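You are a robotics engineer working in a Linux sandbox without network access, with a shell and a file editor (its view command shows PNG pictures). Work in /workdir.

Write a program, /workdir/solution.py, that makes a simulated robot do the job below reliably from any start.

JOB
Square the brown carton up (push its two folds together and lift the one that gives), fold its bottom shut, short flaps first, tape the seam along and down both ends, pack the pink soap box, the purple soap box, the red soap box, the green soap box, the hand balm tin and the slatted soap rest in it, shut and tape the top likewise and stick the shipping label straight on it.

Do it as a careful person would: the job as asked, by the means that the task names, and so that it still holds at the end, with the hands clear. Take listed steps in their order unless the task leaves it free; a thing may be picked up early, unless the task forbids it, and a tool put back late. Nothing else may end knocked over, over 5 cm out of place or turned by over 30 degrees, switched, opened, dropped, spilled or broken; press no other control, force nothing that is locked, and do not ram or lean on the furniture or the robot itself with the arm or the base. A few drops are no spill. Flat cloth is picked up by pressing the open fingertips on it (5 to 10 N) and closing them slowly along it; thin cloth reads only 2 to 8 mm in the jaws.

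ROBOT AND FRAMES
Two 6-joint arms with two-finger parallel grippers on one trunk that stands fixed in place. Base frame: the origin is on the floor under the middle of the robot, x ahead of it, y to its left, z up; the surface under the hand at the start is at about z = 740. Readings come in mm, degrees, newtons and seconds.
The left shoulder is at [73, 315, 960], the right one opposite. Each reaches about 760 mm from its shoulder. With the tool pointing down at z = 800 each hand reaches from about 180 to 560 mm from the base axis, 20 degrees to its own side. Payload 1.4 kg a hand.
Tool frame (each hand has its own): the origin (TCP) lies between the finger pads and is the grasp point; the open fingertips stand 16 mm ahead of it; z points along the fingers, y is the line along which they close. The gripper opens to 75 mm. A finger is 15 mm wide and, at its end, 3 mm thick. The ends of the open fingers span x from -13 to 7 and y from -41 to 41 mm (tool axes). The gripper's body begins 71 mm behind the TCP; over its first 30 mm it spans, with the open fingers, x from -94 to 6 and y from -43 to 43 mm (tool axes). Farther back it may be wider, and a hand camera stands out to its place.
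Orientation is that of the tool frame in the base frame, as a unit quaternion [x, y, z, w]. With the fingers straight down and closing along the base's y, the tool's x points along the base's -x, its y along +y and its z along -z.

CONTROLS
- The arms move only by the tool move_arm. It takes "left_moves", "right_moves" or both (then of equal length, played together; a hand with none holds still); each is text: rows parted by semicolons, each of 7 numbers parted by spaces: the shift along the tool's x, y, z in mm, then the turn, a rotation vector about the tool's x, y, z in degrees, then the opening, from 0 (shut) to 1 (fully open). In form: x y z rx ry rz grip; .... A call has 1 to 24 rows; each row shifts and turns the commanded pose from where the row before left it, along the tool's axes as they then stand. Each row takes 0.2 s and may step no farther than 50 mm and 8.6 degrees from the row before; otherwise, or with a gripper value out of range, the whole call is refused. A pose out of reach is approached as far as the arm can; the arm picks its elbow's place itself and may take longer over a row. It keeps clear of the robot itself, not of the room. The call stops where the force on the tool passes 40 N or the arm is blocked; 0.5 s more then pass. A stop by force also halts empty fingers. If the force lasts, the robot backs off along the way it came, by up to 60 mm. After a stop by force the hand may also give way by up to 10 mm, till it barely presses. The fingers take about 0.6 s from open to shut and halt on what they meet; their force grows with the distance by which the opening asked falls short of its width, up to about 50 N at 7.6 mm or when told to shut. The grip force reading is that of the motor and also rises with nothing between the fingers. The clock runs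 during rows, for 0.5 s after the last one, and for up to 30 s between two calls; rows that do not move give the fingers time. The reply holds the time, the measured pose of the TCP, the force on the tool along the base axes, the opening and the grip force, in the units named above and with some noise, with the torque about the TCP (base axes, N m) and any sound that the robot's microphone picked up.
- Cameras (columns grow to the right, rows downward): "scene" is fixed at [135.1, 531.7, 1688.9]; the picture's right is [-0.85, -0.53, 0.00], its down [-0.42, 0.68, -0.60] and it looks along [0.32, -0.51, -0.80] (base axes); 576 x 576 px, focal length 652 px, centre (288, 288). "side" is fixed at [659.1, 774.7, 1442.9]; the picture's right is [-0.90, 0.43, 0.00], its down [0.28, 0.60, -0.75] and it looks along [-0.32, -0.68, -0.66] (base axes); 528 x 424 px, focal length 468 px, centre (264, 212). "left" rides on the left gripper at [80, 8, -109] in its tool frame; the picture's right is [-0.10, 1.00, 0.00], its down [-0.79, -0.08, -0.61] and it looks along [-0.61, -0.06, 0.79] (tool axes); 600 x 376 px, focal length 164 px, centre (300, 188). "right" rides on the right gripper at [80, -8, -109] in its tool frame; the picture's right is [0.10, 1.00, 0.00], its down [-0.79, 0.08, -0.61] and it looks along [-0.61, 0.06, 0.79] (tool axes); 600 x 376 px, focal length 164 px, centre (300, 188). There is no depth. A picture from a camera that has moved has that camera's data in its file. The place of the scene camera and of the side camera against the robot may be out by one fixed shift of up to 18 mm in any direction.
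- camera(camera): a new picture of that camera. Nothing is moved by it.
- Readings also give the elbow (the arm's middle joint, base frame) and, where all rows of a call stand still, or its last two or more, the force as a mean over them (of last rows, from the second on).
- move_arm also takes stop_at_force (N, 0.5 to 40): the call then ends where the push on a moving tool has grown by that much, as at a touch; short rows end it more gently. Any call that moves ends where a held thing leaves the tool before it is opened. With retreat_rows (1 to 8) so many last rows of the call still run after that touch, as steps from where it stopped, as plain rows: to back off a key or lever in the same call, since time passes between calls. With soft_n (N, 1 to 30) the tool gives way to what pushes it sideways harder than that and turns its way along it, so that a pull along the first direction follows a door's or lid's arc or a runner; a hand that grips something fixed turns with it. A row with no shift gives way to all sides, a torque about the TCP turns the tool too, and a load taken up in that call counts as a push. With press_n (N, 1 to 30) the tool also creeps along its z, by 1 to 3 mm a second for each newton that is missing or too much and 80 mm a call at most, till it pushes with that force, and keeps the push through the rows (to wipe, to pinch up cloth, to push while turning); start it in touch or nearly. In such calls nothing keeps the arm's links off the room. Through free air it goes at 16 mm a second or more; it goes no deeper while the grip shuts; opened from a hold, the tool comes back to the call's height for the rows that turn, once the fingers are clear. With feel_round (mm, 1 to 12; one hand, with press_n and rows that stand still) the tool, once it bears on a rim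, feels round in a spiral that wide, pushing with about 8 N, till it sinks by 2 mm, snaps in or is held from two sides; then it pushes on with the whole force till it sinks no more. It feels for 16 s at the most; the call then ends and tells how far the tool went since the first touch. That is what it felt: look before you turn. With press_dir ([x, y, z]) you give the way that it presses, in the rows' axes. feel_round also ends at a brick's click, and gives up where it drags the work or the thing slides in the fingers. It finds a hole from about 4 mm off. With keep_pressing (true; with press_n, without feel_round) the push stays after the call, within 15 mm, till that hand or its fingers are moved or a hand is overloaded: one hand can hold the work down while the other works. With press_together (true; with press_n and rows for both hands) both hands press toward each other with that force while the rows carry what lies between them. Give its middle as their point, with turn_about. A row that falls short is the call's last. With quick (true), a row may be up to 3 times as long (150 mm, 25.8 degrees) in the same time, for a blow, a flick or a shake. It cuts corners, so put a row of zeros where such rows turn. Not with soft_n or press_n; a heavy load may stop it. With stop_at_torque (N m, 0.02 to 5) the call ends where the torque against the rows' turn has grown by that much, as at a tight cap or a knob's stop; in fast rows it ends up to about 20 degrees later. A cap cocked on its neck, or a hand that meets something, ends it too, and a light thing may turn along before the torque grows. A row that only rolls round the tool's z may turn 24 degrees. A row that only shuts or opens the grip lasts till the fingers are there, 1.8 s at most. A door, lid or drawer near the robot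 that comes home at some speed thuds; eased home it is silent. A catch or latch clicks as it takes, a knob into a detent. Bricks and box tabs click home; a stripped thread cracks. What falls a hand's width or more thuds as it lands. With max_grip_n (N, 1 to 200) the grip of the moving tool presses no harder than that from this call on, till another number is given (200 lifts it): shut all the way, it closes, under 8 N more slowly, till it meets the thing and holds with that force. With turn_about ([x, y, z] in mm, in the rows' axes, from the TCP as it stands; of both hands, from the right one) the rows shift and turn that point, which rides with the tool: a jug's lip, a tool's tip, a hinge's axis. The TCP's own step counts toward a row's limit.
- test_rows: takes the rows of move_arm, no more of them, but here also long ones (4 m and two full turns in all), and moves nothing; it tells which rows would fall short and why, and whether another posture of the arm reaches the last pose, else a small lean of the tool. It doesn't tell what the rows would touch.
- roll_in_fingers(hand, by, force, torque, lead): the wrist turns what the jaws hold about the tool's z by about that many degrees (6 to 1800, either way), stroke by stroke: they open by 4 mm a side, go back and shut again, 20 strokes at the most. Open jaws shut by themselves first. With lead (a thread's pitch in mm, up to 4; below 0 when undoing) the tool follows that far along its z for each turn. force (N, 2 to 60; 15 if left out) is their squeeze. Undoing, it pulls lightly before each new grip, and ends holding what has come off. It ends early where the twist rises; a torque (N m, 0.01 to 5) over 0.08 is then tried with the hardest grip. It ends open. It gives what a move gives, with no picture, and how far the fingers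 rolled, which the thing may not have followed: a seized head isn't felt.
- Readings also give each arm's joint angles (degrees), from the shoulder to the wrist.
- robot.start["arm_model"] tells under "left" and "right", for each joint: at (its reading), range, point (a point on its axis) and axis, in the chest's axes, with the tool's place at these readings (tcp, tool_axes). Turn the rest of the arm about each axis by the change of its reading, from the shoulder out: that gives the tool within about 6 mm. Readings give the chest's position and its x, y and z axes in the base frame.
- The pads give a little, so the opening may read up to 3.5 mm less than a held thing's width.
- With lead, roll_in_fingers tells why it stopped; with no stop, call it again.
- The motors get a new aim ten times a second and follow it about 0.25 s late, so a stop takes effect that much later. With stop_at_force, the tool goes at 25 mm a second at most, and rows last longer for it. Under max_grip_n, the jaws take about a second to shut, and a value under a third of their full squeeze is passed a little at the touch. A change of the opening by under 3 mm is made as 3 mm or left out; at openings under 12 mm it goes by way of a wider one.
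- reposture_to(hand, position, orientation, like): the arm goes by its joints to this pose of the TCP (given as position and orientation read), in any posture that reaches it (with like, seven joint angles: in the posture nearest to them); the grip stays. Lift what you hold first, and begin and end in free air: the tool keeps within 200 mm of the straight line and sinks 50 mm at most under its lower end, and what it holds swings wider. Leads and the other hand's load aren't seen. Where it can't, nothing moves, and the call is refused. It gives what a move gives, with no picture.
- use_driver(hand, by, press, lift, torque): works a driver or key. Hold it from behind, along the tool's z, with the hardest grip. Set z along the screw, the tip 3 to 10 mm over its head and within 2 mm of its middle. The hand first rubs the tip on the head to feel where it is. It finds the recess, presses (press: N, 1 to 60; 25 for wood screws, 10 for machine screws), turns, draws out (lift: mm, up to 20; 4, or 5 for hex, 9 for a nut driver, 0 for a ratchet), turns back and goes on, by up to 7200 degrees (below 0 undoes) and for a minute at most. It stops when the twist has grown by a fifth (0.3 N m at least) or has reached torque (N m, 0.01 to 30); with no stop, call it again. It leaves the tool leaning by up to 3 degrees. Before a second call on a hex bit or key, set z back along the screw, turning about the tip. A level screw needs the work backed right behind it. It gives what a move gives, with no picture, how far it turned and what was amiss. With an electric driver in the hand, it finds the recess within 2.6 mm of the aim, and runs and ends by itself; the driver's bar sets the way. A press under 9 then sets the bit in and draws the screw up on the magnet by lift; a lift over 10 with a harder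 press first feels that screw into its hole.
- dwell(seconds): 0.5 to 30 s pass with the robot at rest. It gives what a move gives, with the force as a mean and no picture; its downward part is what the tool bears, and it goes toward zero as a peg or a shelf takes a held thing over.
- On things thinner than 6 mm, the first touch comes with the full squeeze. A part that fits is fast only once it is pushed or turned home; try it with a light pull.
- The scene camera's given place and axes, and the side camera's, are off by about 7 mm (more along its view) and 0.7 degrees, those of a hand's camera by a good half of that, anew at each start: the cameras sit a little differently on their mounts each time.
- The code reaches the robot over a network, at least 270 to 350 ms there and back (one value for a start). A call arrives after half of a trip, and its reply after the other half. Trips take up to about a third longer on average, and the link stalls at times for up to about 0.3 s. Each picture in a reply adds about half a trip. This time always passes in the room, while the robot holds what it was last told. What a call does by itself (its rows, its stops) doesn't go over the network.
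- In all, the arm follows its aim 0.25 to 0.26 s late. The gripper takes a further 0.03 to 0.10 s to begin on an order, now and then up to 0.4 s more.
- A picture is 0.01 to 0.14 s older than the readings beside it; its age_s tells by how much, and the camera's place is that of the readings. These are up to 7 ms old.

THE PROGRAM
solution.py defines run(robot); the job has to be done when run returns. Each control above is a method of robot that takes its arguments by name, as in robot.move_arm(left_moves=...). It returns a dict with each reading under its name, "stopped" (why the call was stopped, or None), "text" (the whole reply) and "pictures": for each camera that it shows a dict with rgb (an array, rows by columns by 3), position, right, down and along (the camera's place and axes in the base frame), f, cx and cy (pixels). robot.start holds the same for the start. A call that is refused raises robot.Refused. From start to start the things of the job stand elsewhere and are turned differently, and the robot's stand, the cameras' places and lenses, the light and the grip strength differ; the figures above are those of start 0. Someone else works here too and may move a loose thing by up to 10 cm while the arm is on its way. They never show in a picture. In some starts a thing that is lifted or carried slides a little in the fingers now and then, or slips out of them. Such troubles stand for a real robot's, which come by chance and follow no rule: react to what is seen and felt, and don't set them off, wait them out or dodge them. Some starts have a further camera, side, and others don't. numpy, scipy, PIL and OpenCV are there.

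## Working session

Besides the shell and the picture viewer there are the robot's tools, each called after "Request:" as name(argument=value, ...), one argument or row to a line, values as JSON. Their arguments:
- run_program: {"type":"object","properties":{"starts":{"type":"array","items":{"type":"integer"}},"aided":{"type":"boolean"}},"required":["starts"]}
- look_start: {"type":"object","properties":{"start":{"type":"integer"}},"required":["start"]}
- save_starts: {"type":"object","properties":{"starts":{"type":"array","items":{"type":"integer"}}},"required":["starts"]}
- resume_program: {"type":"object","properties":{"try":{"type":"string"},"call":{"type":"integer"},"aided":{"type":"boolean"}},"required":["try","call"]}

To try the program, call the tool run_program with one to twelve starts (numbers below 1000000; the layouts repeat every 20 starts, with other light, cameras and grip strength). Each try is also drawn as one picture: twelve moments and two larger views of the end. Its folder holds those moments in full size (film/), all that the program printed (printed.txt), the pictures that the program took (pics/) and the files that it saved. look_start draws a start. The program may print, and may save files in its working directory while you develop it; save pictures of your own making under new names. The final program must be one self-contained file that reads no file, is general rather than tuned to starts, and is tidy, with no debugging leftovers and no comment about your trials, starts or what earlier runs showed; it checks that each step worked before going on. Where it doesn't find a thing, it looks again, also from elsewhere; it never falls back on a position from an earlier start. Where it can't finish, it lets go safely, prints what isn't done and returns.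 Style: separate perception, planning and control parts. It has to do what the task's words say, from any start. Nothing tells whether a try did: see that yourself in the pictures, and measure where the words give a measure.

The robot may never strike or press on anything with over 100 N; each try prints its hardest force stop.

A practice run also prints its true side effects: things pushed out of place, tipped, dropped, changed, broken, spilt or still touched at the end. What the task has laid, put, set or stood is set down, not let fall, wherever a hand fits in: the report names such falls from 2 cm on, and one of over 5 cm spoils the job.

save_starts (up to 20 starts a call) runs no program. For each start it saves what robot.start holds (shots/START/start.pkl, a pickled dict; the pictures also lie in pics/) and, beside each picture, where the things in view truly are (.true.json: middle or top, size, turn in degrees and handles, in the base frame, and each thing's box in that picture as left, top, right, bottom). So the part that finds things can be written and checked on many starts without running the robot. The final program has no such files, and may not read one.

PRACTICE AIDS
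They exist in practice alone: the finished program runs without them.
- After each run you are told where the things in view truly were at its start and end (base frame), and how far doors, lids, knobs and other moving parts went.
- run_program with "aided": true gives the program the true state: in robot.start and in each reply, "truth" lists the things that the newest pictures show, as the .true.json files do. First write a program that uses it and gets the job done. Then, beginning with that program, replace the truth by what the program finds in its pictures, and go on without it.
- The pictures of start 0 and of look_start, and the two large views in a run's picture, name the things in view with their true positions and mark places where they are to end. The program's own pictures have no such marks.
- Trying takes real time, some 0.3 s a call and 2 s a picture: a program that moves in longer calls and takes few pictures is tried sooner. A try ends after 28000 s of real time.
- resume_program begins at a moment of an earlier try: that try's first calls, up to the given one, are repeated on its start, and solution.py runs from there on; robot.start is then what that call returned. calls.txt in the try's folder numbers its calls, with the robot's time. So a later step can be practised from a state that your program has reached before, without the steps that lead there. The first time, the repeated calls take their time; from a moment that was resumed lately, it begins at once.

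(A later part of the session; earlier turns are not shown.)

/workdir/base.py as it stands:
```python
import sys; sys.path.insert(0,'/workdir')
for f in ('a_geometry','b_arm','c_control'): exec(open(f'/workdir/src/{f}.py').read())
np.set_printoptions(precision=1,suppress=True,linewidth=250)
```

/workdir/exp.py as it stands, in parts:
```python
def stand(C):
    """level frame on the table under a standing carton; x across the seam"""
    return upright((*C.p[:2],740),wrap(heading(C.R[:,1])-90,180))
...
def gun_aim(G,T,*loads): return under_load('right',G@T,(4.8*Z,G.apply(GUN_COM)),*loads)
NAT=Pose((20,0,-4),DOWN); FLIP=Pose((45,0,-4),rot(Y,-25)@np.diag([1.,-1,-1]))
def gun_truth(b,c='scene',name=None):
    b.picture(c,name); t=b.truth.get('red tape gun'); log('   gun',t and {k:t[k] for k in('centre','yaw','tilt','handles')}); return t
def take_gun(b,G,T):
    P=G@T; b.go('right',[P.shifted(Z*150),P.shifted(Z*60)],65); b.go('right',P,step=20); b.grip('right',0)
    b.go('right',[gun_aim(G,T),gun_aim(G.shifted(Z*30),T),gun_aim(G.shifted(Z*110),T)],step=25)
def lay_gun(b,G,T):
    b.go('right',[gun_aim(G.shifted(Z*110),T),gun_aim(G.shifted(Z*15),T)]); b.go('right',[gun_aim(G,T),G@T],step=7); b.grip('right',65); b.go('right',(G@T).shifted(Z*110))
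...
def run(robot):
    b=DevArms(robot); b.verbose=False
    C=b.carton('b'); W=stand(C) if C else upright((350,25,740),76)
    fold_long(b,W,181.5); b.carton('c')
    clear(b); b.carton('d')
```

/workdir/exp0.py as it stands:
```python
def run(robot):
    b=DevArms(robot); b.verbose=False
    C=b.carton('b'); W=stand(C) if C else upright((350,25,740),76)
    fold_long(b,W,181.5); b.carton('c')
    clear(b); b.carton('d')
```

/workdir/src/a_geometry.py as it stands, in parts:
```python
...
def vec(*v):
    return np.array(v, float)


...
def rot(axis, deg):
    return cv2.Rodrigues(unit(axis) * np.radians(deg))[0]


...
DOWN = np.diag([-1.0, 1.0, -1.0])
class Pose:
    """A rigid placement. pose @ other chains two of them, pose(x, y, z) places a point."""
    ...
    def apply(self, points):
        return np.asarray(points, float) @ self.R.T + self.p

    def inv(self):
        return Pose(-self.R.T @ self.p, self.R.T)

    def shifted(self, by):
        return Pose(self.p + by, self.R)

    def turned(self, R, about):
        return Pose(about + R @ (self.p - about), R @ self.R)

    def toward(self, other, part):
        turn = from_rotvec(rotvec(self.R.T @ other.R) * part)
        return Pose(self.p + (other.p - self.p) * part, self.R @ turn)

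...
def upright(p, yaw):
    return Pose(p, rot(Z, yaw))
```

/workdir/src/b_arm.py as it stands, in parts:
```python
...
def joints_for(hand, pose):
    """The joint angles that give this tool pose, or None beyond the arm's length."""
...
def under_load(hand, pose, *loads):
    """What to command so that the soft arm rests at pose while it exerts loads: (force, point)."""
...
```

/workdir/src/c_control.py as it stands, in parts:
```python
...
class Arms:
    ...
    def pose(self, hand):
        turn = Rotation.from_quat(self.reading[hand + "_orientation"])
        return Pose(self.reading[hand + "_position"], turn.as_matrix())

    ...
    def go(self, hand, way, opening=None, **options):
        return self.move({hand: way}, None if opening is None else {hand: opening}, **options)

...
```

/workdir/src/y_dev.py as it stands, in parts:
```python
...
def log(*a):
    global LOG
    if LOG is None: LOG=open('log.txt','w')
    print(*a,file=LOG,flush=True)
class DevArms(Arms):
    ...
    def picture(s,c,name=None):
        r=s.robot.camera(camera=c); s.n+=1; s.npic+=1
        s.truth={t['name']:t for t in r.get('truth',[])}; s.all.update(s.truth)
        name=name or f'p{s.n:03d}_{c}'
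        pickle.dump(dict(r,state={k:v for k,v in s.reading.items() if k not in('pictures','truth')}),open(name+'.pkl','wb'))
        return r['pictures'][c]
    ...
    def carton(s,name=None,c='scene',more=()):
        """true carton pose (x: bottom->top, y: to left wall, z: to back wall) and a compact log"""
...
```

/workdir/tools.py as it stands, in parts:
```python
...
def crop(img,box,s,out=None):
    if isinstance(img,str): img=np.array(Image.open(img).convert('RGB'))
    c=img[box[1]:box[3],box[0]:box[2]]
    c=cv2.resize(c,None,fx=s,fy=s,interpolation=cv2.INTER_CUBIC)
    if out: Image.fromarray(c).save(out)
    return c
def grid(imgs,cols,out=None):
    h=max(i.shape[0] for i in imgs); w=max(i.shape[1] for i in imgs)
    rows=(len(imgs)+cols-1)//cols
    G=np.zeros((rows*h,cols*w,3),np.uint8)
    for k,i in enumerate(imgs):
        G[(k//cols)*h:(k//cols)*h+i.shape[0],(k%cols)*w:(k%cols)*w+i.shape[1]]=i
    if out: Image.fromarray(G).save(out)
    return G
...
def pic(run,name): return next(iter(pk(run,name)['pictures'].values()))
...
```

```bash
cd /workdir; ./lg
```

```text
/workdir/runs/034_start3
 [1] carton b p=[349.8 25.7 871.4] yaw=76.0 th=90 roll=-0 res=2 BBF=-8 BTF=1 FBF=-1 LBF=89 LW=88 RBF=86
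goal 15 meas [14.4 78.5 11.8 80.7] [0. 0. 0.] [0. 0. 0.]
 [5] carton p=[348. 16. 871.2] yaw=76.7 th=0 roll=0 res=2 FBF=7 LBF=88 LW=88 RBF=86
goal 27 meas [25.7 67.6 24.1 66.9] [ 1.8 -1.2 0.1] [-0.4 5.5 -0.5]
 [7] carton p=[349. 19.9 871.3] yaw=76.3 th=90 roll=0 res=2 BBF=14 FBF=17 LBF=88 LW=88 RBF=86
goal 35 meas [30. 62.6 28.2 59. ] [ 2.8 -3.9 1.1] [-0.7 10.2 -0.4]
 [9] carton p=[349. 19.5 871.2] yaw=76.3 th=90 roll=-0 res=2 BBF=16 FBF=20 LBF=88 LW=88 RBF=86
goal 42 meas [41.4 66. 42.6 62.4] [ 1.1 -14.3 3.3] [ 3.4 24. 2.9]
 [11] carton p=[349.3 19.5 871.3] yaw=76.5 th=90 roll=-0 res=1 BBF=31 FBF=39 LBF=88 LW=89 RBF=87
goal 55 meas [60.7 52.8 63.6 51.3] [ 0.2 -19.9 2.2] [ 4. 31.5 2.7]
 [13] carton p=[349.5 17.5 871.2] yaw=77.5 th=90 roll=0 res=1 BBF=56 FBF=68 LBF=89 LW=89 RBF=88
goal 70 meas [72.2 61.1 75.3 66.7] [ -0.1 -16.9 2.9] [ 2.9 28.8 3.6]
 [15] carton p=[348. 8.3 871.3] yaw=78.9 th=90 roll=0 res=1 BBF=64 FBF=83 LBF=90 LW=89 RBF=89
goal 85 meas [81.8 62.4 82.2 66.1] [-0.3 -8.4 0.6] [-1.8 14.2 1.6]
 [17] carton p=[347.3 6.9 871.3] yaw=79.1 th=90 roll=0 res=1 BBF=77 FBF=90 LBF=90 LW=89 RBF=90
goal 97 meas [86.8 62. 85.2 64.5] [-0.4 -0.3 -3.6] [-5. 2.4 -3.2]
 [19] carton p=[347.3 6.4 871.3] yaw=79.1 th=90 roll=0 res=1 BBF=80 FBF=91 LBF=96 LW=89 RBF=93
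 [21] carton c p=[347.8 8. 871.3] yaw=79.2 th=90 roll=-0 res=1 BBF=43 FBF=51 LBF=88 LW=89 RBF=88
 [23] carton d p=[347.8 7.8 871.3] yaw=79.1 th=90 roll=-0 res=1 BBF=43 FBF=51 LBF=88 LW=89 RBF=88
```

```bash
cd /workdir
./lg 26 | grep -n carton | head; cat runs/026_start3/calls.txt | sed -n 90,104p; tail -1 runs/034_start3/calls.txt
```

```text
4: [2] carton a p=[378.7 -8.2 871.4] yaw=3.3 th=90 roll=0 res=3 BBF=-11 FBF=-1 LBF=82 LW=88 RBF=82
13: [9] carton b p=[356.2 24.2 871.4] yaw=70.4 th=90 roll=-0 res=2 BBF=-11 BTF=1 FBF=-2 LBF=82 LW=87 RBF=82
21: [13] carton l1 p=[364.5 21.5 871.3] yaw=71.0 th=90 roll=-0 res=0 BBF=16 FBF=17 LBF=82 LW=90 RBF=82
24: [15] carton c p=[363.5 16. 871.2] yaw=70.3 th=90 roll=-0 res=1 BBF=4 FBF=6 LBF=82 LW=89 RBF=82
90 132.1 s camera
91 135.5 s move_arm
92 135.8 s camera
93 139.5 s move_arm
94 141.2 s move_arm
95 144.5 s move_arm
96 145.7 s move_arm
97 147.0 s move_arm
98 149.2 s move_arm
99 149.6 s camera
100 153.6 s move_arm
101 155.0 s move_arm
102 158.3 s move_arm
103 158.7 s camera
104 161.9 s move_arm
132 221.2 s camera
```

```bash
cd /workdir; sed -i 's/upright((350,25,740),76)/upright((356,24,740),70.4)/' exp0.py; cat lib1.py exp0.py > exp.py; ./mk; python3 dry.py 26 9 | grep -v goal
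```

```text
min arm gap (15, 156.0) min joint margin (7, 160.4) time 160.4
```

Request:
resume_program(
  try="026_start3",
  call=99,
  aided=true,
)

```text
start 3: the program ran to its end; ended at 178 s after 23 calls; force stops 0; side effects: none; picture: runs/035_start3/film.png
truly, at the start (base frame, mm): pink soap box middle [342.0, 325.0, 766.0], turned -79.0 degrees; brown carton inside top [344.0, 58.0, 823.0], turned -88.0 degrees; purple soap box middle [355.0, 236.0, 766.0], turned -81.0 degrees; red soap box middle [454.0, 340.0, 766.0], turned -83.0 degrees; green soap box middle [467.0, 251.0, 766.0], turned -85.0 degrees; hand balm tin middle [553.0, 356.0, 763.0], turned -82.0 degrees; slatted soap rest middle [581.0, 267.0, 760.0], turned 8.0 degrees; shipping label middle [521.0, -464.0, 826.0], turned -95.0 degrees; brown carton back bottom flap middle [302.0, -103.0, 751.0], turned to 0.0 degrees (shut 90.0, open 0.0); brown carton back wall middle [394.0, -100.0, 751.0], turned to 178.0 degrees (shut 90.0, open 0.0); brown carton front bottom flap middle [297.0, 57.0, 742.0], turned to 0.0 degrees (shut 90.0, open 0.0); brown carton left bottom flap middle [300.0, 87.0, 748.0], turned to 0.0 degrees (shut 90.0, open 0.0); brown carton right wall middle [395.0, -130.0, 745.0], turned to 2.0 degrees (shut 90.0, open 0.0); order board middle [460.0, 296.0, 745.0], turned -82.0 degrees; brown carton left wall middle [388.0, 90.0, 748.0], turned to 2.0 degrees (shut 90.0, open 0.0); brown carton back top flap middle [485.0, -97.0, 751.0], turned to 0.0 degrees (shut 90.0, open 0.0)
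truly, at the end (base frame, mm): brown carton middle [356.0, -6.0, 871.0], turned -17.0 degrees; pink soap box middle [342.0, 325.0, 766.0], turned -79.0 degrees; brown carton inside top [380.0, 72.0, 916.0], turned -17.0 degrees; purple soap box middle [355.0, 236.0, 766.0], turned -81.0 degrees; red soap box middle [454.0, 340.0, 766.0], turned -83.0 degrees; green soap box middle [467.0, 251.0, 766.0], turned -85.0 degrees; hand balm tin middle [553.0, 356.0, 763.0], turned -82.0 degrees; slatted soap rest middle [581.0, 267.0, 760.0], turned 8.0 degrees; shipping label middle [521.0, -464.0, 826.0], turned -95.0 degrees; brown carton back bottom flap middle [397.0, 128.0, 955.0], turned to 35.3 degrees (shut 90.0, open 0.0); brown carton left bottom flap middle [312.0, 93.0, 921.0], turned to 85.8 degrees (shut 90.0, open 0.0); brown carton back wall middle [404.0, 151.0, 871.0], turned to 89.9 degrees (shut 90.0, open 0.0); brown carton left wall middle [273.0, 105.0, 871.0], turned to 90.1 degrees (shut 90.0, open 0.0); brown carton front bottom flap middle [359.0, 1.0, 962.0], turned to 10.4 degrees (shut 90.0, open 0.0); brown carton right bottom flap middle [448.0, 51.0, 921.0], turned to 85.5 degrees (shut 90.0, open 0.0); brown carton back top flap middle [404.0, 150.0, 780.0], turned to 1.1 degrees (shut 90.0, open 0.0)
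truly, parts that move: brown carton back bottom flap turns from 90 (shut) to 0 (open) degrees: 0 at the start, -11.3 to 44.3 on the way, 35.3 at the end; brown carton back wall turns from 90 (shut) to 0 (open) degrees: 178 at the start, 89.6 to 178 on the way, 89.9 at the end; brown carton front bottom flap turns from 90 (shut) to 0 (open) degrees: 0 at the start, -2.1 to 25.2 on the way, 10.4 at the end; brown carton left bottom flap turns from 90 (shut) to 0 (open) degrees: 0 at the start, 0 to 94.2 on the way, 85.8 at the end; brown carton right wall turns from 90 (shut) to 0 (open) degrees: 2 at the start, 2 to 90.4 on the way, 90.1 at the end; brown carton left wall turns from 90 (shut) to 0 (open) degrees: 2 at the start, 2 to 90.4 on the way, 90.1 at the end; brown carton back top flap turns from 90 (shut) to 0 (open) degrees: 0 at the start, 0 to 1.1 on the way, 1.1 at the end; brown carton right bottom flap turns from 90 (shut) to 0 (open) degrees: 82.5 at the start, 82.3 to 86.3 on the way, 85.5 at the end
```

```bash
cd /workdir; ./lg
```

```text
/workdir/runs/035_start3
 [1] carton b p=[356.2 24.2 871.4] yaw=70.4 th=90 roll=-0 res=2 BBF=-11 BTF=1 FBF=-2 LBF=82 LW=87 RBF=82
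goal 15 meas [12.1 79.7 13. 78.6] [0. 0. 0.] [0. 0. 0.]
 [5] carton p=[354.8 17. 871.3] yaw=71.2 th=90 roll=-0 res=1 FBF=7 LBF=82 LW=88 RBF=82
goal 27 meas [25.1 67.7 23.9 68.3] [-0.4 -3.6 -2.1] [-0.5 3.2 -0.3]
 [7] carton p=[355. 19. 871.2] yaw=71.0 th=0 roll=0 res=0 BBF=14 FBF=16 LBF=83 LW=89 RBF=82
goal 35 meas [29.3 62.9 28.2 57.3] [-2.2 -6.6 -1.9] [-0.8 7.5 -1.3]
 [9] carton p=[355.3 18.4 871.3] yaw=71.3 th=90 roll=0 res=1 BBF=16 FBF=19 LBF=83 LW=90 RBF=82
goal 42 meas [35.5 59.3 33. 50.4] [ -1.8 -17. -0.6] [ 2.7 22.3 3.8]
 [11] carton p=[355.5 18.4 871.3] yaw=71.2 th=90 roll=0 res=1 BBF=21 FBF=22 LBF=83 LW=90 RBF=83
goal 55 meas [49. 44. 49. 28.3] [ -2.2 -31.3 -3. ] [ 7. 41.2 4. ]
 [13] carton p=[355.2 18.2 871.3] yaw=71.2 th=90 roll=0 res=1 BBF=25 FBF=25 LBF=84 LW=90 RBF=84
goal 70 meas [85.9 57.1 93.1 41.5] [ -2.2 -41.8 -3.7] [ 7.5 41.2 2.8]
 [15] carton p=[378.5 72. 871.2] yaw=72.9 th=90 roll=0 res=0 BBF=41 FBF=10 LBF=87 LW=90 RBF=86
goal 85 meas [90.9 58.4 99.8 47.3] [ 0.4 -34.3 2.9] [ 7.2 40.2 9.7]
 [17] carton p=[379.8 73.4 871.3] yaw=73.1 th=90 roll=0 res=1 BBF=41 FBF=14 LBF=88 LW=90 RBF=86
goal 97 meas [ 99.9 59. 109.2 51.3] [ 6. -30.1 3.6] [ 5.5 39.9 12. ]
 [19] carton p=[381. 76.4 871.3] yaw=73.2 th=90 roll=0 res=1 BBF=42 FBF=18 LBF=94 LW=90 RBF=86
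 [21] carton c p=[387.1 94. 879.9] yaw=72.7 th=96 roll=0 res=1 BBF=36 FBF=11 LBF=86 LW=90 RBF=86
 [23] carton d p=[380. 72.5 871.3] yaw=73.1 th=90 roll=-0 res=0 BBF=35 BTF=1 FBF=10 LBF=86 LW=90 RBF=86
```

```bash
cd /workdir
sed -n '/^def run/,$p' runs/026_start3/solution.py; cat tmp/g1.py; ./lg 26 | tail -22; ls runs/026_start3/*.pkl
```

```text
def run(robot):
    b=DevArms(robot)
    b.move({h:tip_pose(vec(330,SIDE[h]*220,1040),rot(Y,-15)@DOWN) for h in HANDS})
    C=b.carton('a'); W=stand(C) if C else upright((378,-8,740),3)
    W1=upright((350,20,740),75)
    yaw_turn(b,W,W1)
    b.move({h:tip_pose(vec(330,SIDE[h]*220,1040),rot(Y,-15)@DOWN) for h in HANDS})
    C=b.carton('b'); W=stand(C) if C else W1
    fold_long(b,W,181.5); b.carton('c')
    G0=upright((403,-332,780),-5); G1=upright((360,-277,780),-85)
    take_gun(b,G0,NAT); lay_gun(b,G1,NAT); gun_truth(b,name='g1')
    b.go('right',[(G1@NAT).shifted(Z*150).turned(rot(Z,a),G1.p) for a in (0,60,120)])
    take_gun(b,G1,FLIP); gun_truth(b,name='g2')
exec(open('/workdir/base.py').read())
def gun(W,y,z,lam):
    R=W.R@rot(X,-lam)@np.c_[-Z,-Y,-X]
    return Pose(W(0,y,z)-R@vec(232,-32,0),R)
print(np.linalg.det(np.c_[-Z,-Y,-X]), gun(Pose(),0,0,30).p)
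res=[]
for gam in (15,25,35,45):
 for gx in (0,30):
  Tg=Pose((gx,0,0),rot(Y,-gam)@np.diag([1.,-1,-1]))
  for psi in (75,82,90):
   for xc in (340,380,420):
    for yc in (-60,0,60):
     W=upright((xc,yc,740),psi); m=[]
     for top in (185,106):
      for y,z,lam in ((-150,top-50,0),(-128,top-50,0),(-128,top+14,5),(0,top+14,25),(128,top+14,40),(128,top-80,50),(150,top-70,15)):
        m.append(joint_margin('right',gun(W,y,z,lam)@Tg))
     res.append((round(min(m)),gam,gx,psi,xc,yc,np.round(m).astype(int)))
print(Tg.R[:,2])
res.sort(key=lambda r:-r[0])
for psi in (75,82,90):
  for r in [r for r in res if r[3]==psi][:8]: print(r)
[12] l t=158.3 p=[387. 117.5 933.8] e=[18.4 51.3 3.1] r=[13.4 -6.6 3. ] F=[1.9 2.6 1.4] w=49.5
[12] r t=158.3 p=[315.8 -56.1 934.9] e=[-18.4 -34.2 9.7] r=[-7.3 3.9 -0.9] F=[-1.8 -4.8 6.8] w=49.5
 TEXT[12] ['stopped in row 13 (right hand): the force on the tool passed its limit at 50 N (the readings are from after the stop); the commanded pose is now the measured one']
 [13] carton l1 p=[364.5 21.5 871.3] yaw=71.0 th=90 roll=-0 res=0 BBF=16 FBF=17 LBF=82 LW=90 RBF=82
[14] l t=161.9 p=[ 394.6 143.8 1038. ] e=[-0.3 -3.5 -1.2] r=[-2.5 1.1 -0.5] F=[-3.9 -1.2 -2.8] w=49.5
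[14] r t=161.9 p=[ 312.9 -94.3 1035.3] e=[-0.1 3.1 -4.6] r=[ 0.3 -0. 0.1] F=[-0.7 -0.1 -1. ] w=49.5
 [15] carton c p=[363.5 16. 871.2] yaw=70.3 th=90 roll=-0 res=1 BBF=4 FBF=6 LBF=82 LW=89 RBF=82
[16] r t=166.1 p=[ 426.6 -327.5 830.5] e=[ 3.7 6.2 -5.5] r=[ 0.9 -0.3 0.2] F=[ 0.5 -0.1 1.2] w=64.7
[17] r t=167.5 p=[ 425. -327.4 769.8] e=[ 2.1 6.3 -6.2] r=[ 0.9 -0.2 0.2] F=[0.6 0.1 0.9] w=64.7
[18] r t=169.1 p=[ 425.5 -327.6 769.9] e=[ 2.6 6.1 -6.1] r=[ 0.7 -0.4 -0.2] F=[-3.6 -0.2 1.8] w=21.8
[19] r t=171.3 p=[ 425.3 -329. 879.4] e=[-4.2 4.8 -9.3] r=[ 0.4 1.3 -0.2] F=[ 4. -0.2 -4.8] w=21.8
[20] r t=175.0 p=[ 364.7 -291.8 788.7] e=[-0.6 8.8 -3.4] r=[1.5 0.3 0.3] F=[ 1. -0.4 -3.3] w=21.8
[21] r t=176.7 p=[ 364.9 -290.3 772.2] e=[ 3.2 6.6 -3.8] r=[ 0.7 -0.2 0.1] F=[ 0.7 -1.7 8.9] w=21.8
[22] r t=178.1 p=[ 364.1 -290.4 771.5] e=[ 2.4 6.5 -4.5] r=[ 0.9 -0. -0.1] F=[ 0.4 -1.2 0.7] w=65.3
[23] r t=179.6 p=[ 364.1 -291.5 880. ] e=[ 2.4 5.4 -6. ] r=[ 0.8 -0.1 -0.1] F=[ 0.2 0.2 -2. ] w=65.3
 gun {'centre': [386.0, -360.0, 780.0], 'yaw': -84.0, 'tilt': 0, 'handles': [[359.0, -269.0, 780.0]]}
[25] r t=184.5 p=[ 378.1 -260.6 920.3] e=[ 1.7 4.9 -5.7] r=[0.8 0.1 0. ] F=[ 2.5 -0.3 0.4] w=65.3
[26] r t=187.8 p=[ 366.4 -315.7 830.7] e=[ 2.5 6.1 -5.3] r=[ 0.9 -0.1 0.2] F=[ 0.7 -0.8 1. ] w=65.3
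[27] r t=189.2 p=[ 366.8 -314.6 770.8] e=[ 2.9 7.2 -5.2] r=[ 1.1 -0.2 0.2] F=[-0.1 0.6 4.2] w=65.3
[28] r t=190.7 p=[ 365. -316.9 771.3] e=[ 1.1 4.9 -4.7] r=[ 0.4 -0.3 -0. ] F=[ 0.3 -0.1 0.1] w=22.0
[29] r t=192.9 p=[ 366. -319.6 881.6] e=[ 0.1 10.3 -13.5] r=[3.6 0.9 0.2] F=[ 1.5 0.8 -4.5] w=22.0
 gun {'centre': [393.0, -364.0, 891.0], 'yaw': -83.0, 'tilt': 4, 'handles': [[364.0, -273.0, 887.0]]}
runs/026_start3/a.pkl
runs/026_start3/b.pkl
runs/026_start3/c.pkl
runs/026_start3/g1.pkl
runs/026_start3/g2.pkl
runs/026_start3/l1.pkl
runs/026_start3/rec.pkl
```

```bash
cd /workdir; ls pics | head -30; ls runs/00[3-9]*/*.pkl | head -60; ./sh g2 run=26 c=1 s=3 box=150,250,400,520
```

```text
runs/003_start3/a1.pkl
runs/003_start3/a2.pkl
runs/003_start3/a3.pkl
runs/003_start3/a4.pkl
runs/003_start3/a5.pkl
runs/003_start3/a7.pkl
runs/004_start3/a0.pkl
runs/004_start3/a1.pkl
runs/004_start3/a2.pkl
runs/004_start3/a3.pkl
runs/004_start3/a4.pkl
runs/004_start3/a5.pkl
runs/004_start3/a6.pkl
runs/004_start3/a7.pkl
runs/004_start3/a8.pkl
runs/004_start3/a9.pkl
runs/005_start3/a0.pkl
runs/005_start3/e0.pkl
runs/005_start3/e1.pkl
runs/005_start3/e2.pkl
runs/005_start3/l0.pkl
runs/005_start3/r0.pkl
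runs/005_start3/s10.pkl
runs/005_start3/s20.pkl
runs/005_start3/s30.pkl
runs/005_start3/s45.pkl
runs/005_start3/s60.pkl
runs/005_start3/s75.pkl
runs/005_start3/s90.pkl
runs/006_start3/e0.pkl
runs/006_start3/e1.pkl
runs/006_start3/s10.pkl
runs/006_start3/s20.pkl
runs/006_start3/s30.pkl
runs/006_start3/s45.pkl
runs/006_start3/s5.pkl
runs/006_start3/s60.pkl
runs/006_start3/s75.pkl
runs/006_start3/s90.pkl
runs/007_start3/s10.pkl
runs/007_start3/s15.pkl
runs/007_start3/s20.pkl
runs/007_start3/s3.pkl
runs/007_start3/s30.pkl
runs/007_start3/s6.pkl
runs/008_start3/d10.pkl
runs/008_start3/d20.pkl
runs/008_start3/d30.pkl
runs/008_start3/d40.pkl
runs/008_start3/d50.pkl
runs/008_start3/d60.pkl
runs/008_start3/l0.pkl
runs/008_start3/l1.pkl
runs/008_start3/r0.pkl
runs/008_start3/r1.pkl
runs/008_start3/s10.pkl
runs/008_start3/s15.pkl
runs/008_start3/s20.pkl
runs/008_start3/s3.pkl
runs/008_start3/s30.pkl
```

View /workdir/tmp/a.png

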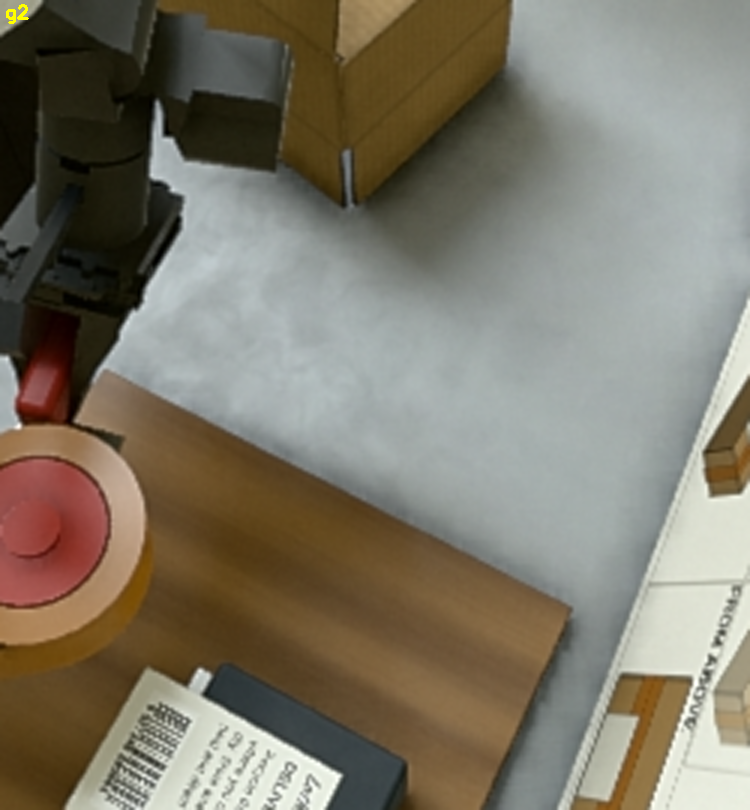

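```bash
cd /workdir; ./sh a0 a1 a2 a3 a4 a5 a6 a7 a8 run=4 c=3 s=0.8
```

```text
(no output)
```

View /workdir/tmp/a.png

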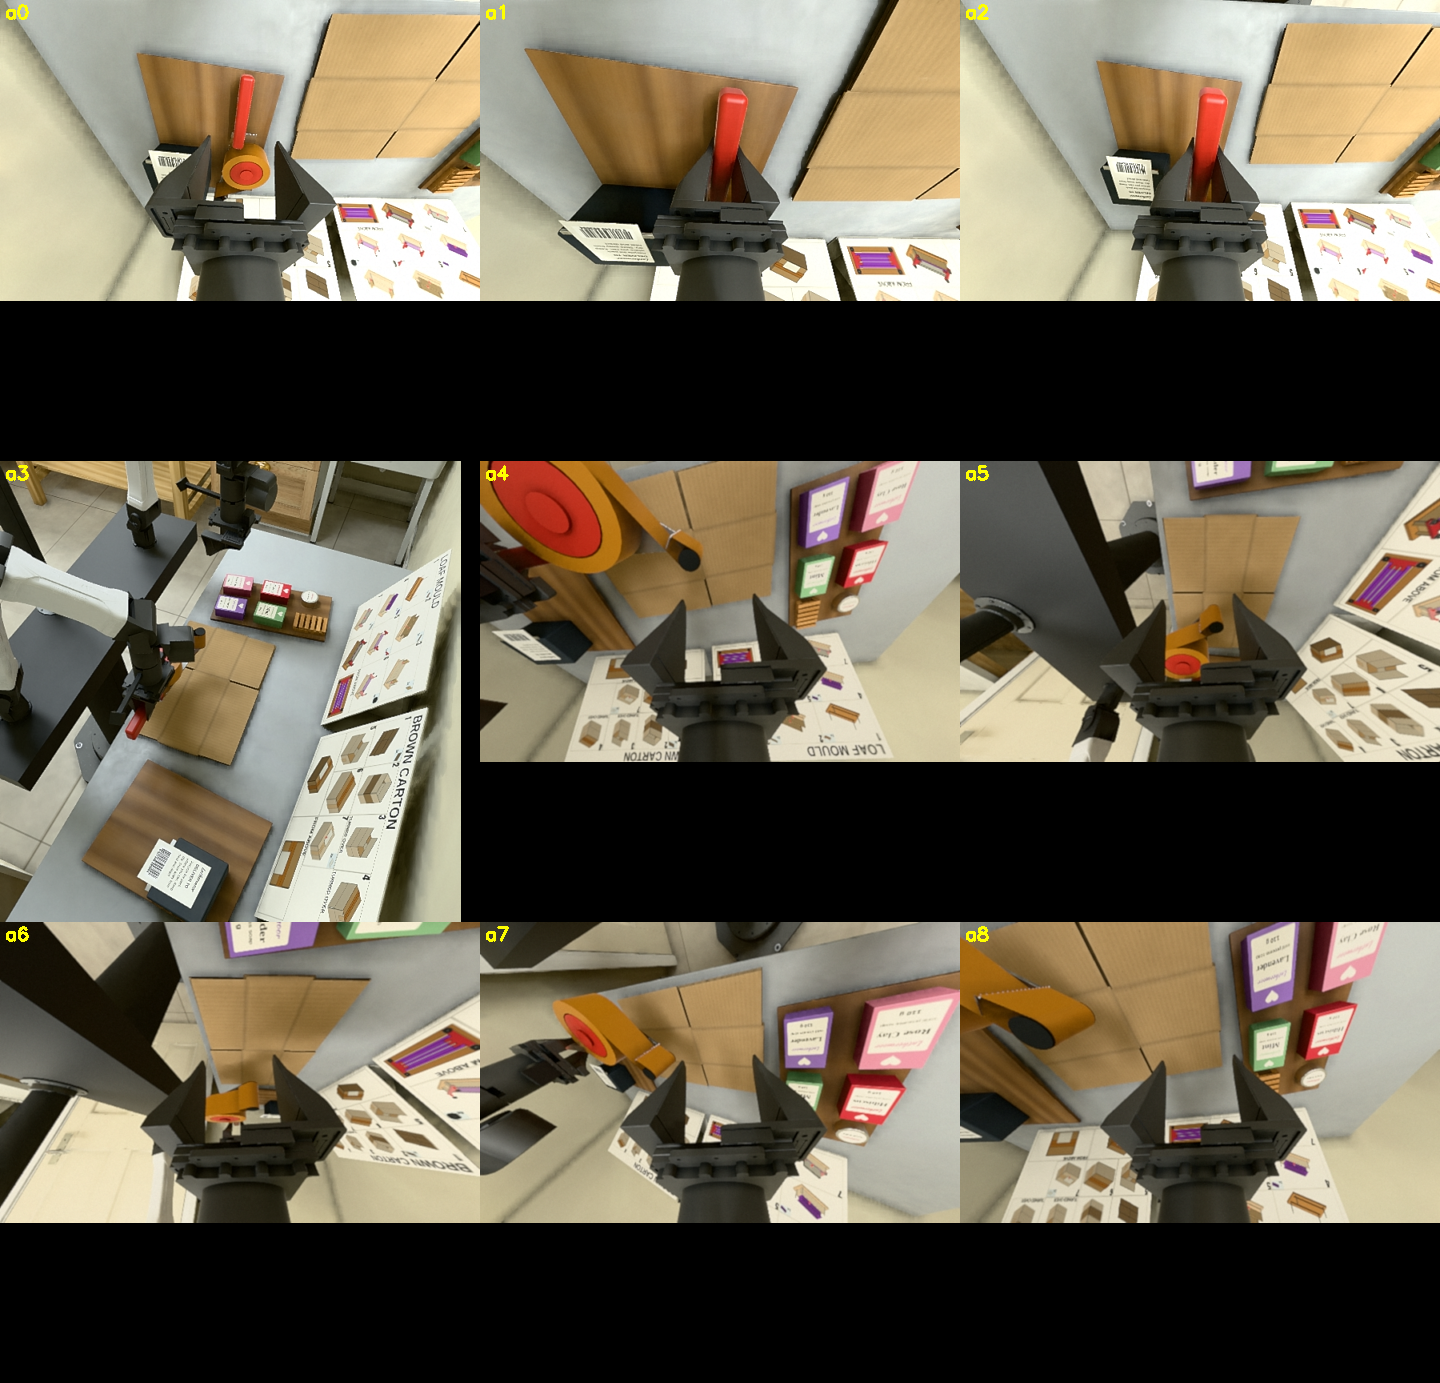

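```bash
cd /workdir; python3 -c "
from tools import *
a=crop(pic(4,'a4')['rgb'],(60,0,320,170),3); b=crop(pic(4,'a8')['rgb'],(0,0,260,170),3); c=crop(pic(4,'a7')['rgb'],(60,60,320,230),3); d=crop(pic(4,'a5')['rgb'],(170,140,430,310),3)
grid([a,b,c,d],2,'tmp/a.png')"
```

```text
(no output)
```

View /workdir/tmp/a.png

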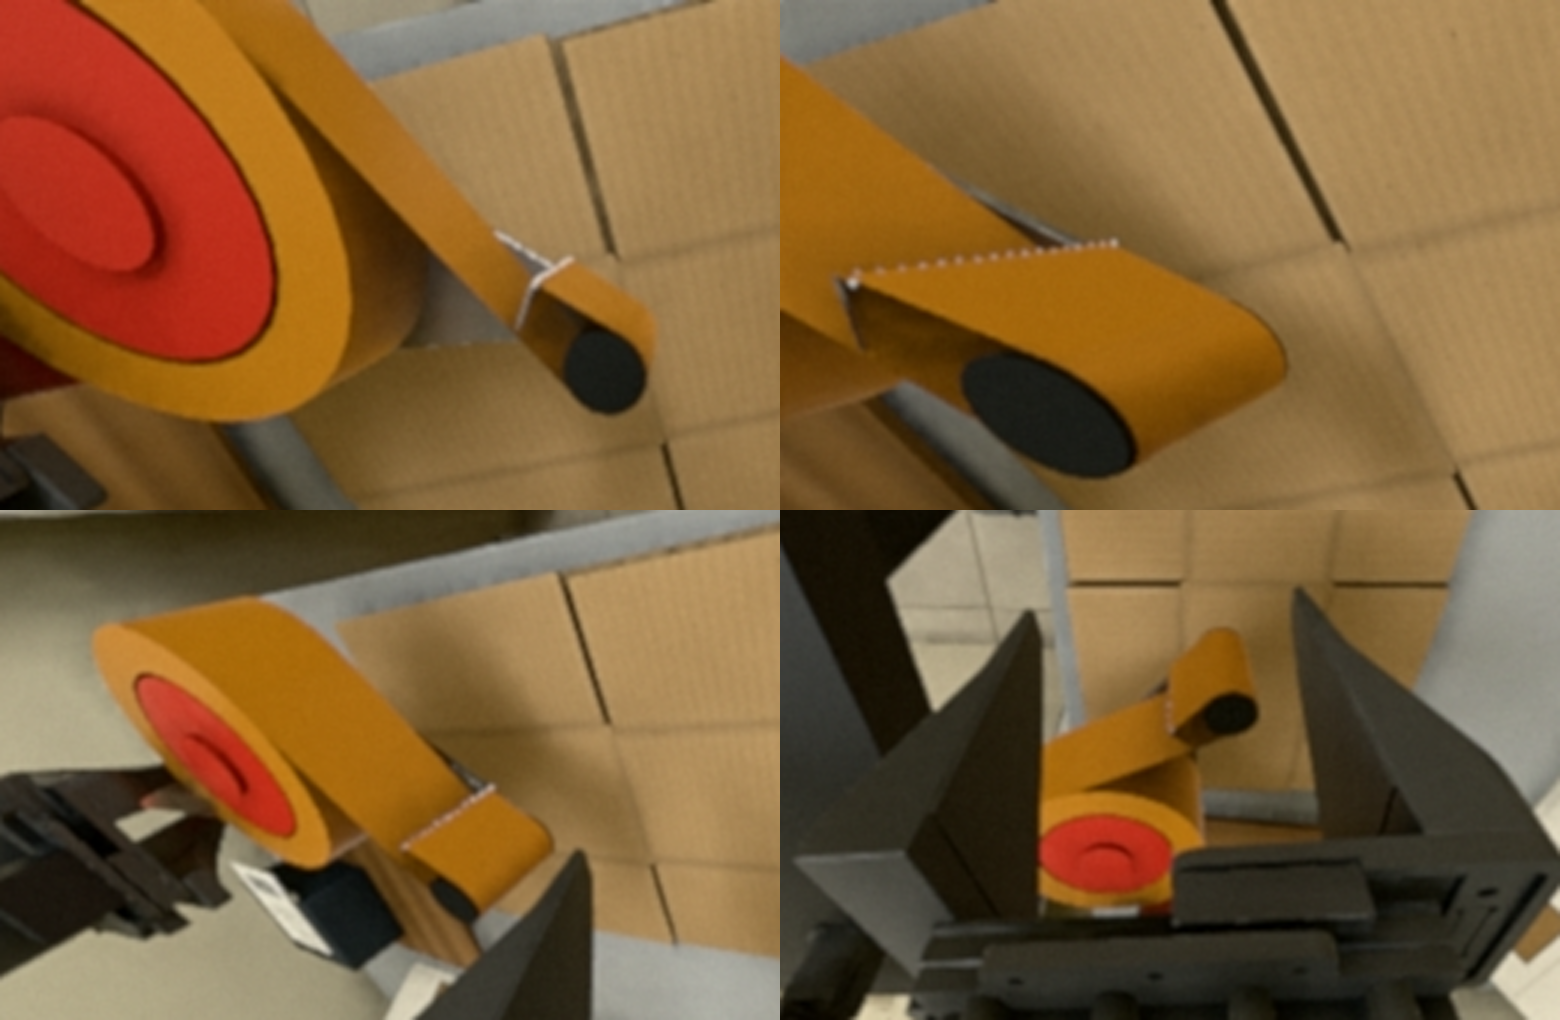

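```bash
cd /workdir; cat >> lib1.py <<'E'
def gun_at(W,y,z,lam,x=0):
    R=W.R@rot(X,-lam)@np.c_[-Z,-Y,-X]
    return Pose(W(x,y,z)-R@ROLLER,R)
def hold_both(W,z,F=0,y=55,lean=30,roll=0):
    R=W.R@rot(X,-lean)@rot(Z,-90)@DOWN; p=W(0,y,z)
    return under_load('left',Pose(p-R@vec(7,0,16),R),(-F*Z,p))
def hold_side(W,z,F=0,y=0):
    R=W.R@rot(Y,40)@rot(Z,-90-90)@DOWN; p=W(58,y,z)
    return under_load('left',Pose(p-R@vec(7,0,16),R),(-F*Z,p))
def roller(b,W): return W.inv().apply((b.pose('right')@FLIP.inv()).apply(ROLLER))
E
cat > exp0.py <<'E'
def run(robot):
    b=DevArms(robot); b.verbose=False
    C=b.carton('b'); W=stand(C) if C else upright((348,8,740),79.1)
    G0=upright((403,-332,780),-5); G1=upright((360,-277,780),-85)
    take_gun(b,G0,NAT); lay_gun(b,G1,NAT); t=gun_truth(b,name='g1')
    b.go('right',[(G1@NAT).shifted(Z*150).turned(rot(Z,a),G1.p) for a in (0,60,120)])
    take_gun(b,G1,FLIP); gun_truth(b,name='g2')
    top=185
    up=gun_at(W,-170,top+40,0,x=-150)
    mid=G1.shifted(Z*230).toward(up,.4)
    b.go('right',[gun_aim(G,FLIP) for G in (G1.shifted(Z*230),mid,up)],step=30)
    b.verbose=True
    b.go('left',hold_both(W,top+90),68)
    b.go('left',[hold_both(W,top+50),hold_both(W,top+25,10),hold_both(W,top,18)],step=10); b.carton('h'); b.picture('left','hl')
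    b.go('right',[gun_aim(G,FLIP) for G in (gun_at(W,-170,top+40,0),gun_at(W,-160,top-60,0))],step=30); log('roller',roller(b,W)); gun_truth(b,name='g3'); b.picture('left','g3l')
    for P in (hold_side(W,top),hold_side(W,106)): log(joints_for('left',P))
E
cat lib1.py exp0.py > exp.py; ./mk; python3 dry.py 34
```

```text
   gun None
   gun None
   !!UNREACHABLE right [ 426.2 -275.8 1058.6] [  6.5  21.4  59.8  93.4   8.9 -82.4]
   !!UNREACHABLE right [ 518.7 -173.6 1152. ] None
   !!UNREACHABLE right [ 547.1  -26.3 1152. ] None
roller [  11.7 -170.1  137.1]
   gun None
min arm gap (138, 245.8) min joint margin (-99, 239.6) time 245.8
```

```bash
cd /workdir; python3 - <<'E'
s=open('exp0.py').read()
s=s.replace("up=gun_at(W,-170,top+40,0,x=-150)","up=gun_at(W,-140,top-50,10,x=-190)").replace("G1.shifted(Z*230)","G1.shifted(Z*170)").replace("(gun_at(W,-170,top+40,0),gun_at(W,-160,top-60,0))","(gun_at(W,-155,top-55,5,x=-130),gun_at(W,-155,top-55,0))")
s=s.replace("    b.go('right',[gun_aim(G,FLIP) for G in (G1","    for t in np.linspace(0,1,6): G=G1.shifted(Z*170).toward(up,t); log(G.apply(ROLLER),joints_for('right',G@FLIP))\n    b.go('right',[gun_aim(G,FLIP) for G in (G1")
open('exp0.py','w').write(s)
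E
cat lib1.py exp0.py > exp.py; ./mk; python3 dry.py 34; cat tmp/dry/log.txt | tail -3
```

```text
   gun None
   gun None
roller [  11.7 -165.1  142.1]
   gun None
min arm gap (138, 245.4) min joint margin (7, 221.0) time 245.4
   gun None
[-26.8  14.7  99.6  52.8 -38.2  69.6]
[-26.8  20.3 111.2  35.6 -38.2  69.6]
```

Request:
resume_program(
  try="034_start3",
  call=132,
  aided=true,
)

```text
start 3: the program ran to its end; ended at 266 s after 24 calls; force stops 0; side effects: pk gun is still touched; pk carton back bottom is still touched; pk carton front bottom is still touched; picture: runs/036_start3/film.png
truly, at the start (base frame, mm): pink soap box middle [342.0, 325.0, 766.0], turned -79.0 degrees; brown carton inside top [344.0, 58.0, 823.0], turned -88.0 degrees; purple soap box middle [355.0, 236.0, 766.0], turned -81.0 degrees; red soap box middle [454.0, 340.0, 766.0], turned -83.0 degrees; green soap box middle [467.0, 251.0, 766.0], turned -85.0 degrees; hand balm tin middle [553.0, 356.0, 763.0], turned -82.0 degrees; slatted soap rest middle [581.0, 267.0, 760.0], turned 8.0 degrees; shipping label middle [521.0, -464.0, 826.0], turned -95.0 degrees; brown carton back bottom flap middle [302.0, -103.0, 751.0], turned to 0.0 degrees (shut 90.0, open 0.0); brown carton back wall middle [394.0, -100.0, 751.0], turned to 178.0 degrees (shut 90.0, open 0.0); brown carton front bottom flap middle [297.0, 57.0, 742.0], turned to 0.0 degrees (shut 90.0, open 0.0); brown carton left bottom flap middle [300.0, 87.0, 748.0], turned to 0.0 degrees (shut 90.0, open 0.0); brown carton right wall middle [395.0, -130.0, 745.0], turned to 2.0 degrees (shut 90.0, open 0.0); order board middle [460.0, 296.0, 745.0], turned -82.0 degrees; brown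 carton left wall middle [388.0, 90.0, 748.0], turned to 2.0 degrees (shut 90.0, open 0.0); brown carton back top flap middle [485.0, -97.0, 751.0], turned to 0.0 degrees (shut 90.0, open 0.0)
truly, at the end (base frame, mm): brown carton middle [331.0, -73.0, 871.0], turned -10.0 degrees; pink soap box middle [342.0, 325.0, 766.0], turned -79.0 degrees; brown carton inside top [346.0, 8.0, 916.0], turned -10.0 degrees; purple soap box middle [355.0, 236.0, 766.0], turned -81.0 degrees; red soap box middle [454.0, 340.0, 766.0], turned -83.0 degrees; green soap box middle [467.0, 251.0, 766.0], turned -85.0 degrees; hand balm tin middle [553.0, 356.0, 763.0], turned -82.0 degrees; slatted soap rest middle [581.0, 267.0, 760.0], turned 8.0 degrees; shipping label middle [521.0, -464.0, 826.0], turned -95.0 degrees; brown carton left bottom flap middle [277.0, 19.0, 918.0], turned to 90.0 degrees (shut 90.0, open 0.0); brown carton back bottom flap middle [357.0, 48.0, 927.0], turned to 83.5 degrees (shut 90.0, open 0.0); red tape gun middle [549.0, -31.0, 1001.0], turned -158.0 degrees; brown carton front bottom flap middle [338.0, -33.0, 922.0], turned to 90.3 degrees (shut 90.0, open 0.0); brown carton left wall middle [237.0, 28.0, 871.0], turned to 88.7 degrees (shut 90.0, open 0.0); brown carton back wall middle [364.0, 88.0, 871.0], turned to 91.3 degrees (shut 90.0, open 0.0); brown carton right bottom flap middle [417.0, -5.0, 918.0], turned to 90.0 degrees (shut 90.0, open 0.0)
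truly, parts that move: brown carton back bottom flap turns from 90 (shut) to 0 (open) degrees: 0 at the start, -7.6 to 83.5 on the way, 83.5 at the end; brown carton back wall turns from 90 (shut) to 0 (open) degrees: 178 at the start, 90.9 to 178 on the way, 91.3 at the end; brown carton front bottom flap turns from 90 (shut) to 0 (open) degrees: 0 at the start, -1.3 to 90.6 on the way, 90.3 at the end; brown carton left bottom flap turns from 90 (shut) to 0 (open) degrees: 0 at the start, 0 to 95.9 on the way, 90 at the end; brown carton right wall turns from 90 (shut) to 0 (open) degrees: 2 at the start, 2 to 89.1 on the way, 88.7 at the end; brown carton left wall turns from 90 (shut) to 0 (open) degrees: 2 at the start, 2 to 89.1 on the way, 88.7 at the end; brown carton back top flap turns from 90 (shut) to 0 (open) degrees: 0 at the start, -0.9 to 1 on the way, -0.9 at the end; brown carton right bottom flap turns from 90 (shut) to 0 (open) degrees: 85.8 at the start, 85.8 to 93.3 on the way, 90 at the end
```

```bash
cd /workdir; ./lg;  ./sh h g3 g3l c=3 s=1
```

```text
/workdir/runs/036_start3
 [1] carton b p=[347.8 7.8 871.3] yaw=79.1 th=90 roll=-0 res=1 BBF=43 FBF=51 LBF=88 LW=89 RBF=88
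 gun {'centre': [384.0, -371.0, 780.0], 'yaw': -84.0, 'tilt': 0, 'handles': [[357.0, -279.0, 780.0]]}
 gun {'centre': [391.0, -371.0, 887.0], 'yaw': -84.0, 'tilt': 2, 'handles': [[363.0, -280.0, 888.0]]}
[ 348.3 -510.9 950. ] [ 16.6 11.1 108.1 66.1 -24.5 -77.2]
[ 362.3 -484.7 909.6] [ 11.2 8. 101.4 67.9 -7.8 -82.2]
[ 379.7 -436.9 876.3] [ 5.6 7.5 94.9 69.7 9.8 -85.2]
[ 400.3 -370.9 856.3] [ 0.7 8.6 89.8 70.6 27.9 -86.2]
[ 423.7 -291.5 854.8] [ -2.8 10.1 87. 68.6 45.9 -84.4]
[ 449.2 -205.3 875. ] [ -4.5 10.1 88.8 58.3 63.2 -75.8]
[18] l t=257.7 p=[ 292.2 19.6 1032.7] e=[0.3 1. 0.3] r=[-0. 0.1 -0. ] F=[-0.4 2.3 -0.8] w=67.5
[19] l t=261.0 p=[288. 25.8 939.4] e=[14.5 -8.1 13.9] r=[-2.4 -4.2 0.5] F=[-2.3 2.2 22.3] w=66.9
 [20] carton h p=[347.3 7.4 871.3] yaw=79.0 th=90 roll=-0 res=1 BBF=83 FBF=90 LBF=90 LW=89 RBF=90
[22] r t=264.5 p=[ 531.4 -24.3 1060.1] e=[ -3.7 -4.7 -10.2] r=[-1.5 2.1 -1.3] F=[-6.1 -1.3 -5.7] w=21.8
roller [ 1.1 -156.6 132.7]
 gun {'centre': [549.0, -31.0, 1001.0], 'yaw': -158.0, 'tilt': 89, 'handles': [[534.0, -27.0, 1095.0]]}
[-26.8 14.7 99.6 52.8 -38.2 69.6]
[-26.8 20.3 111.2 35.6 -38.2 69.6]
```

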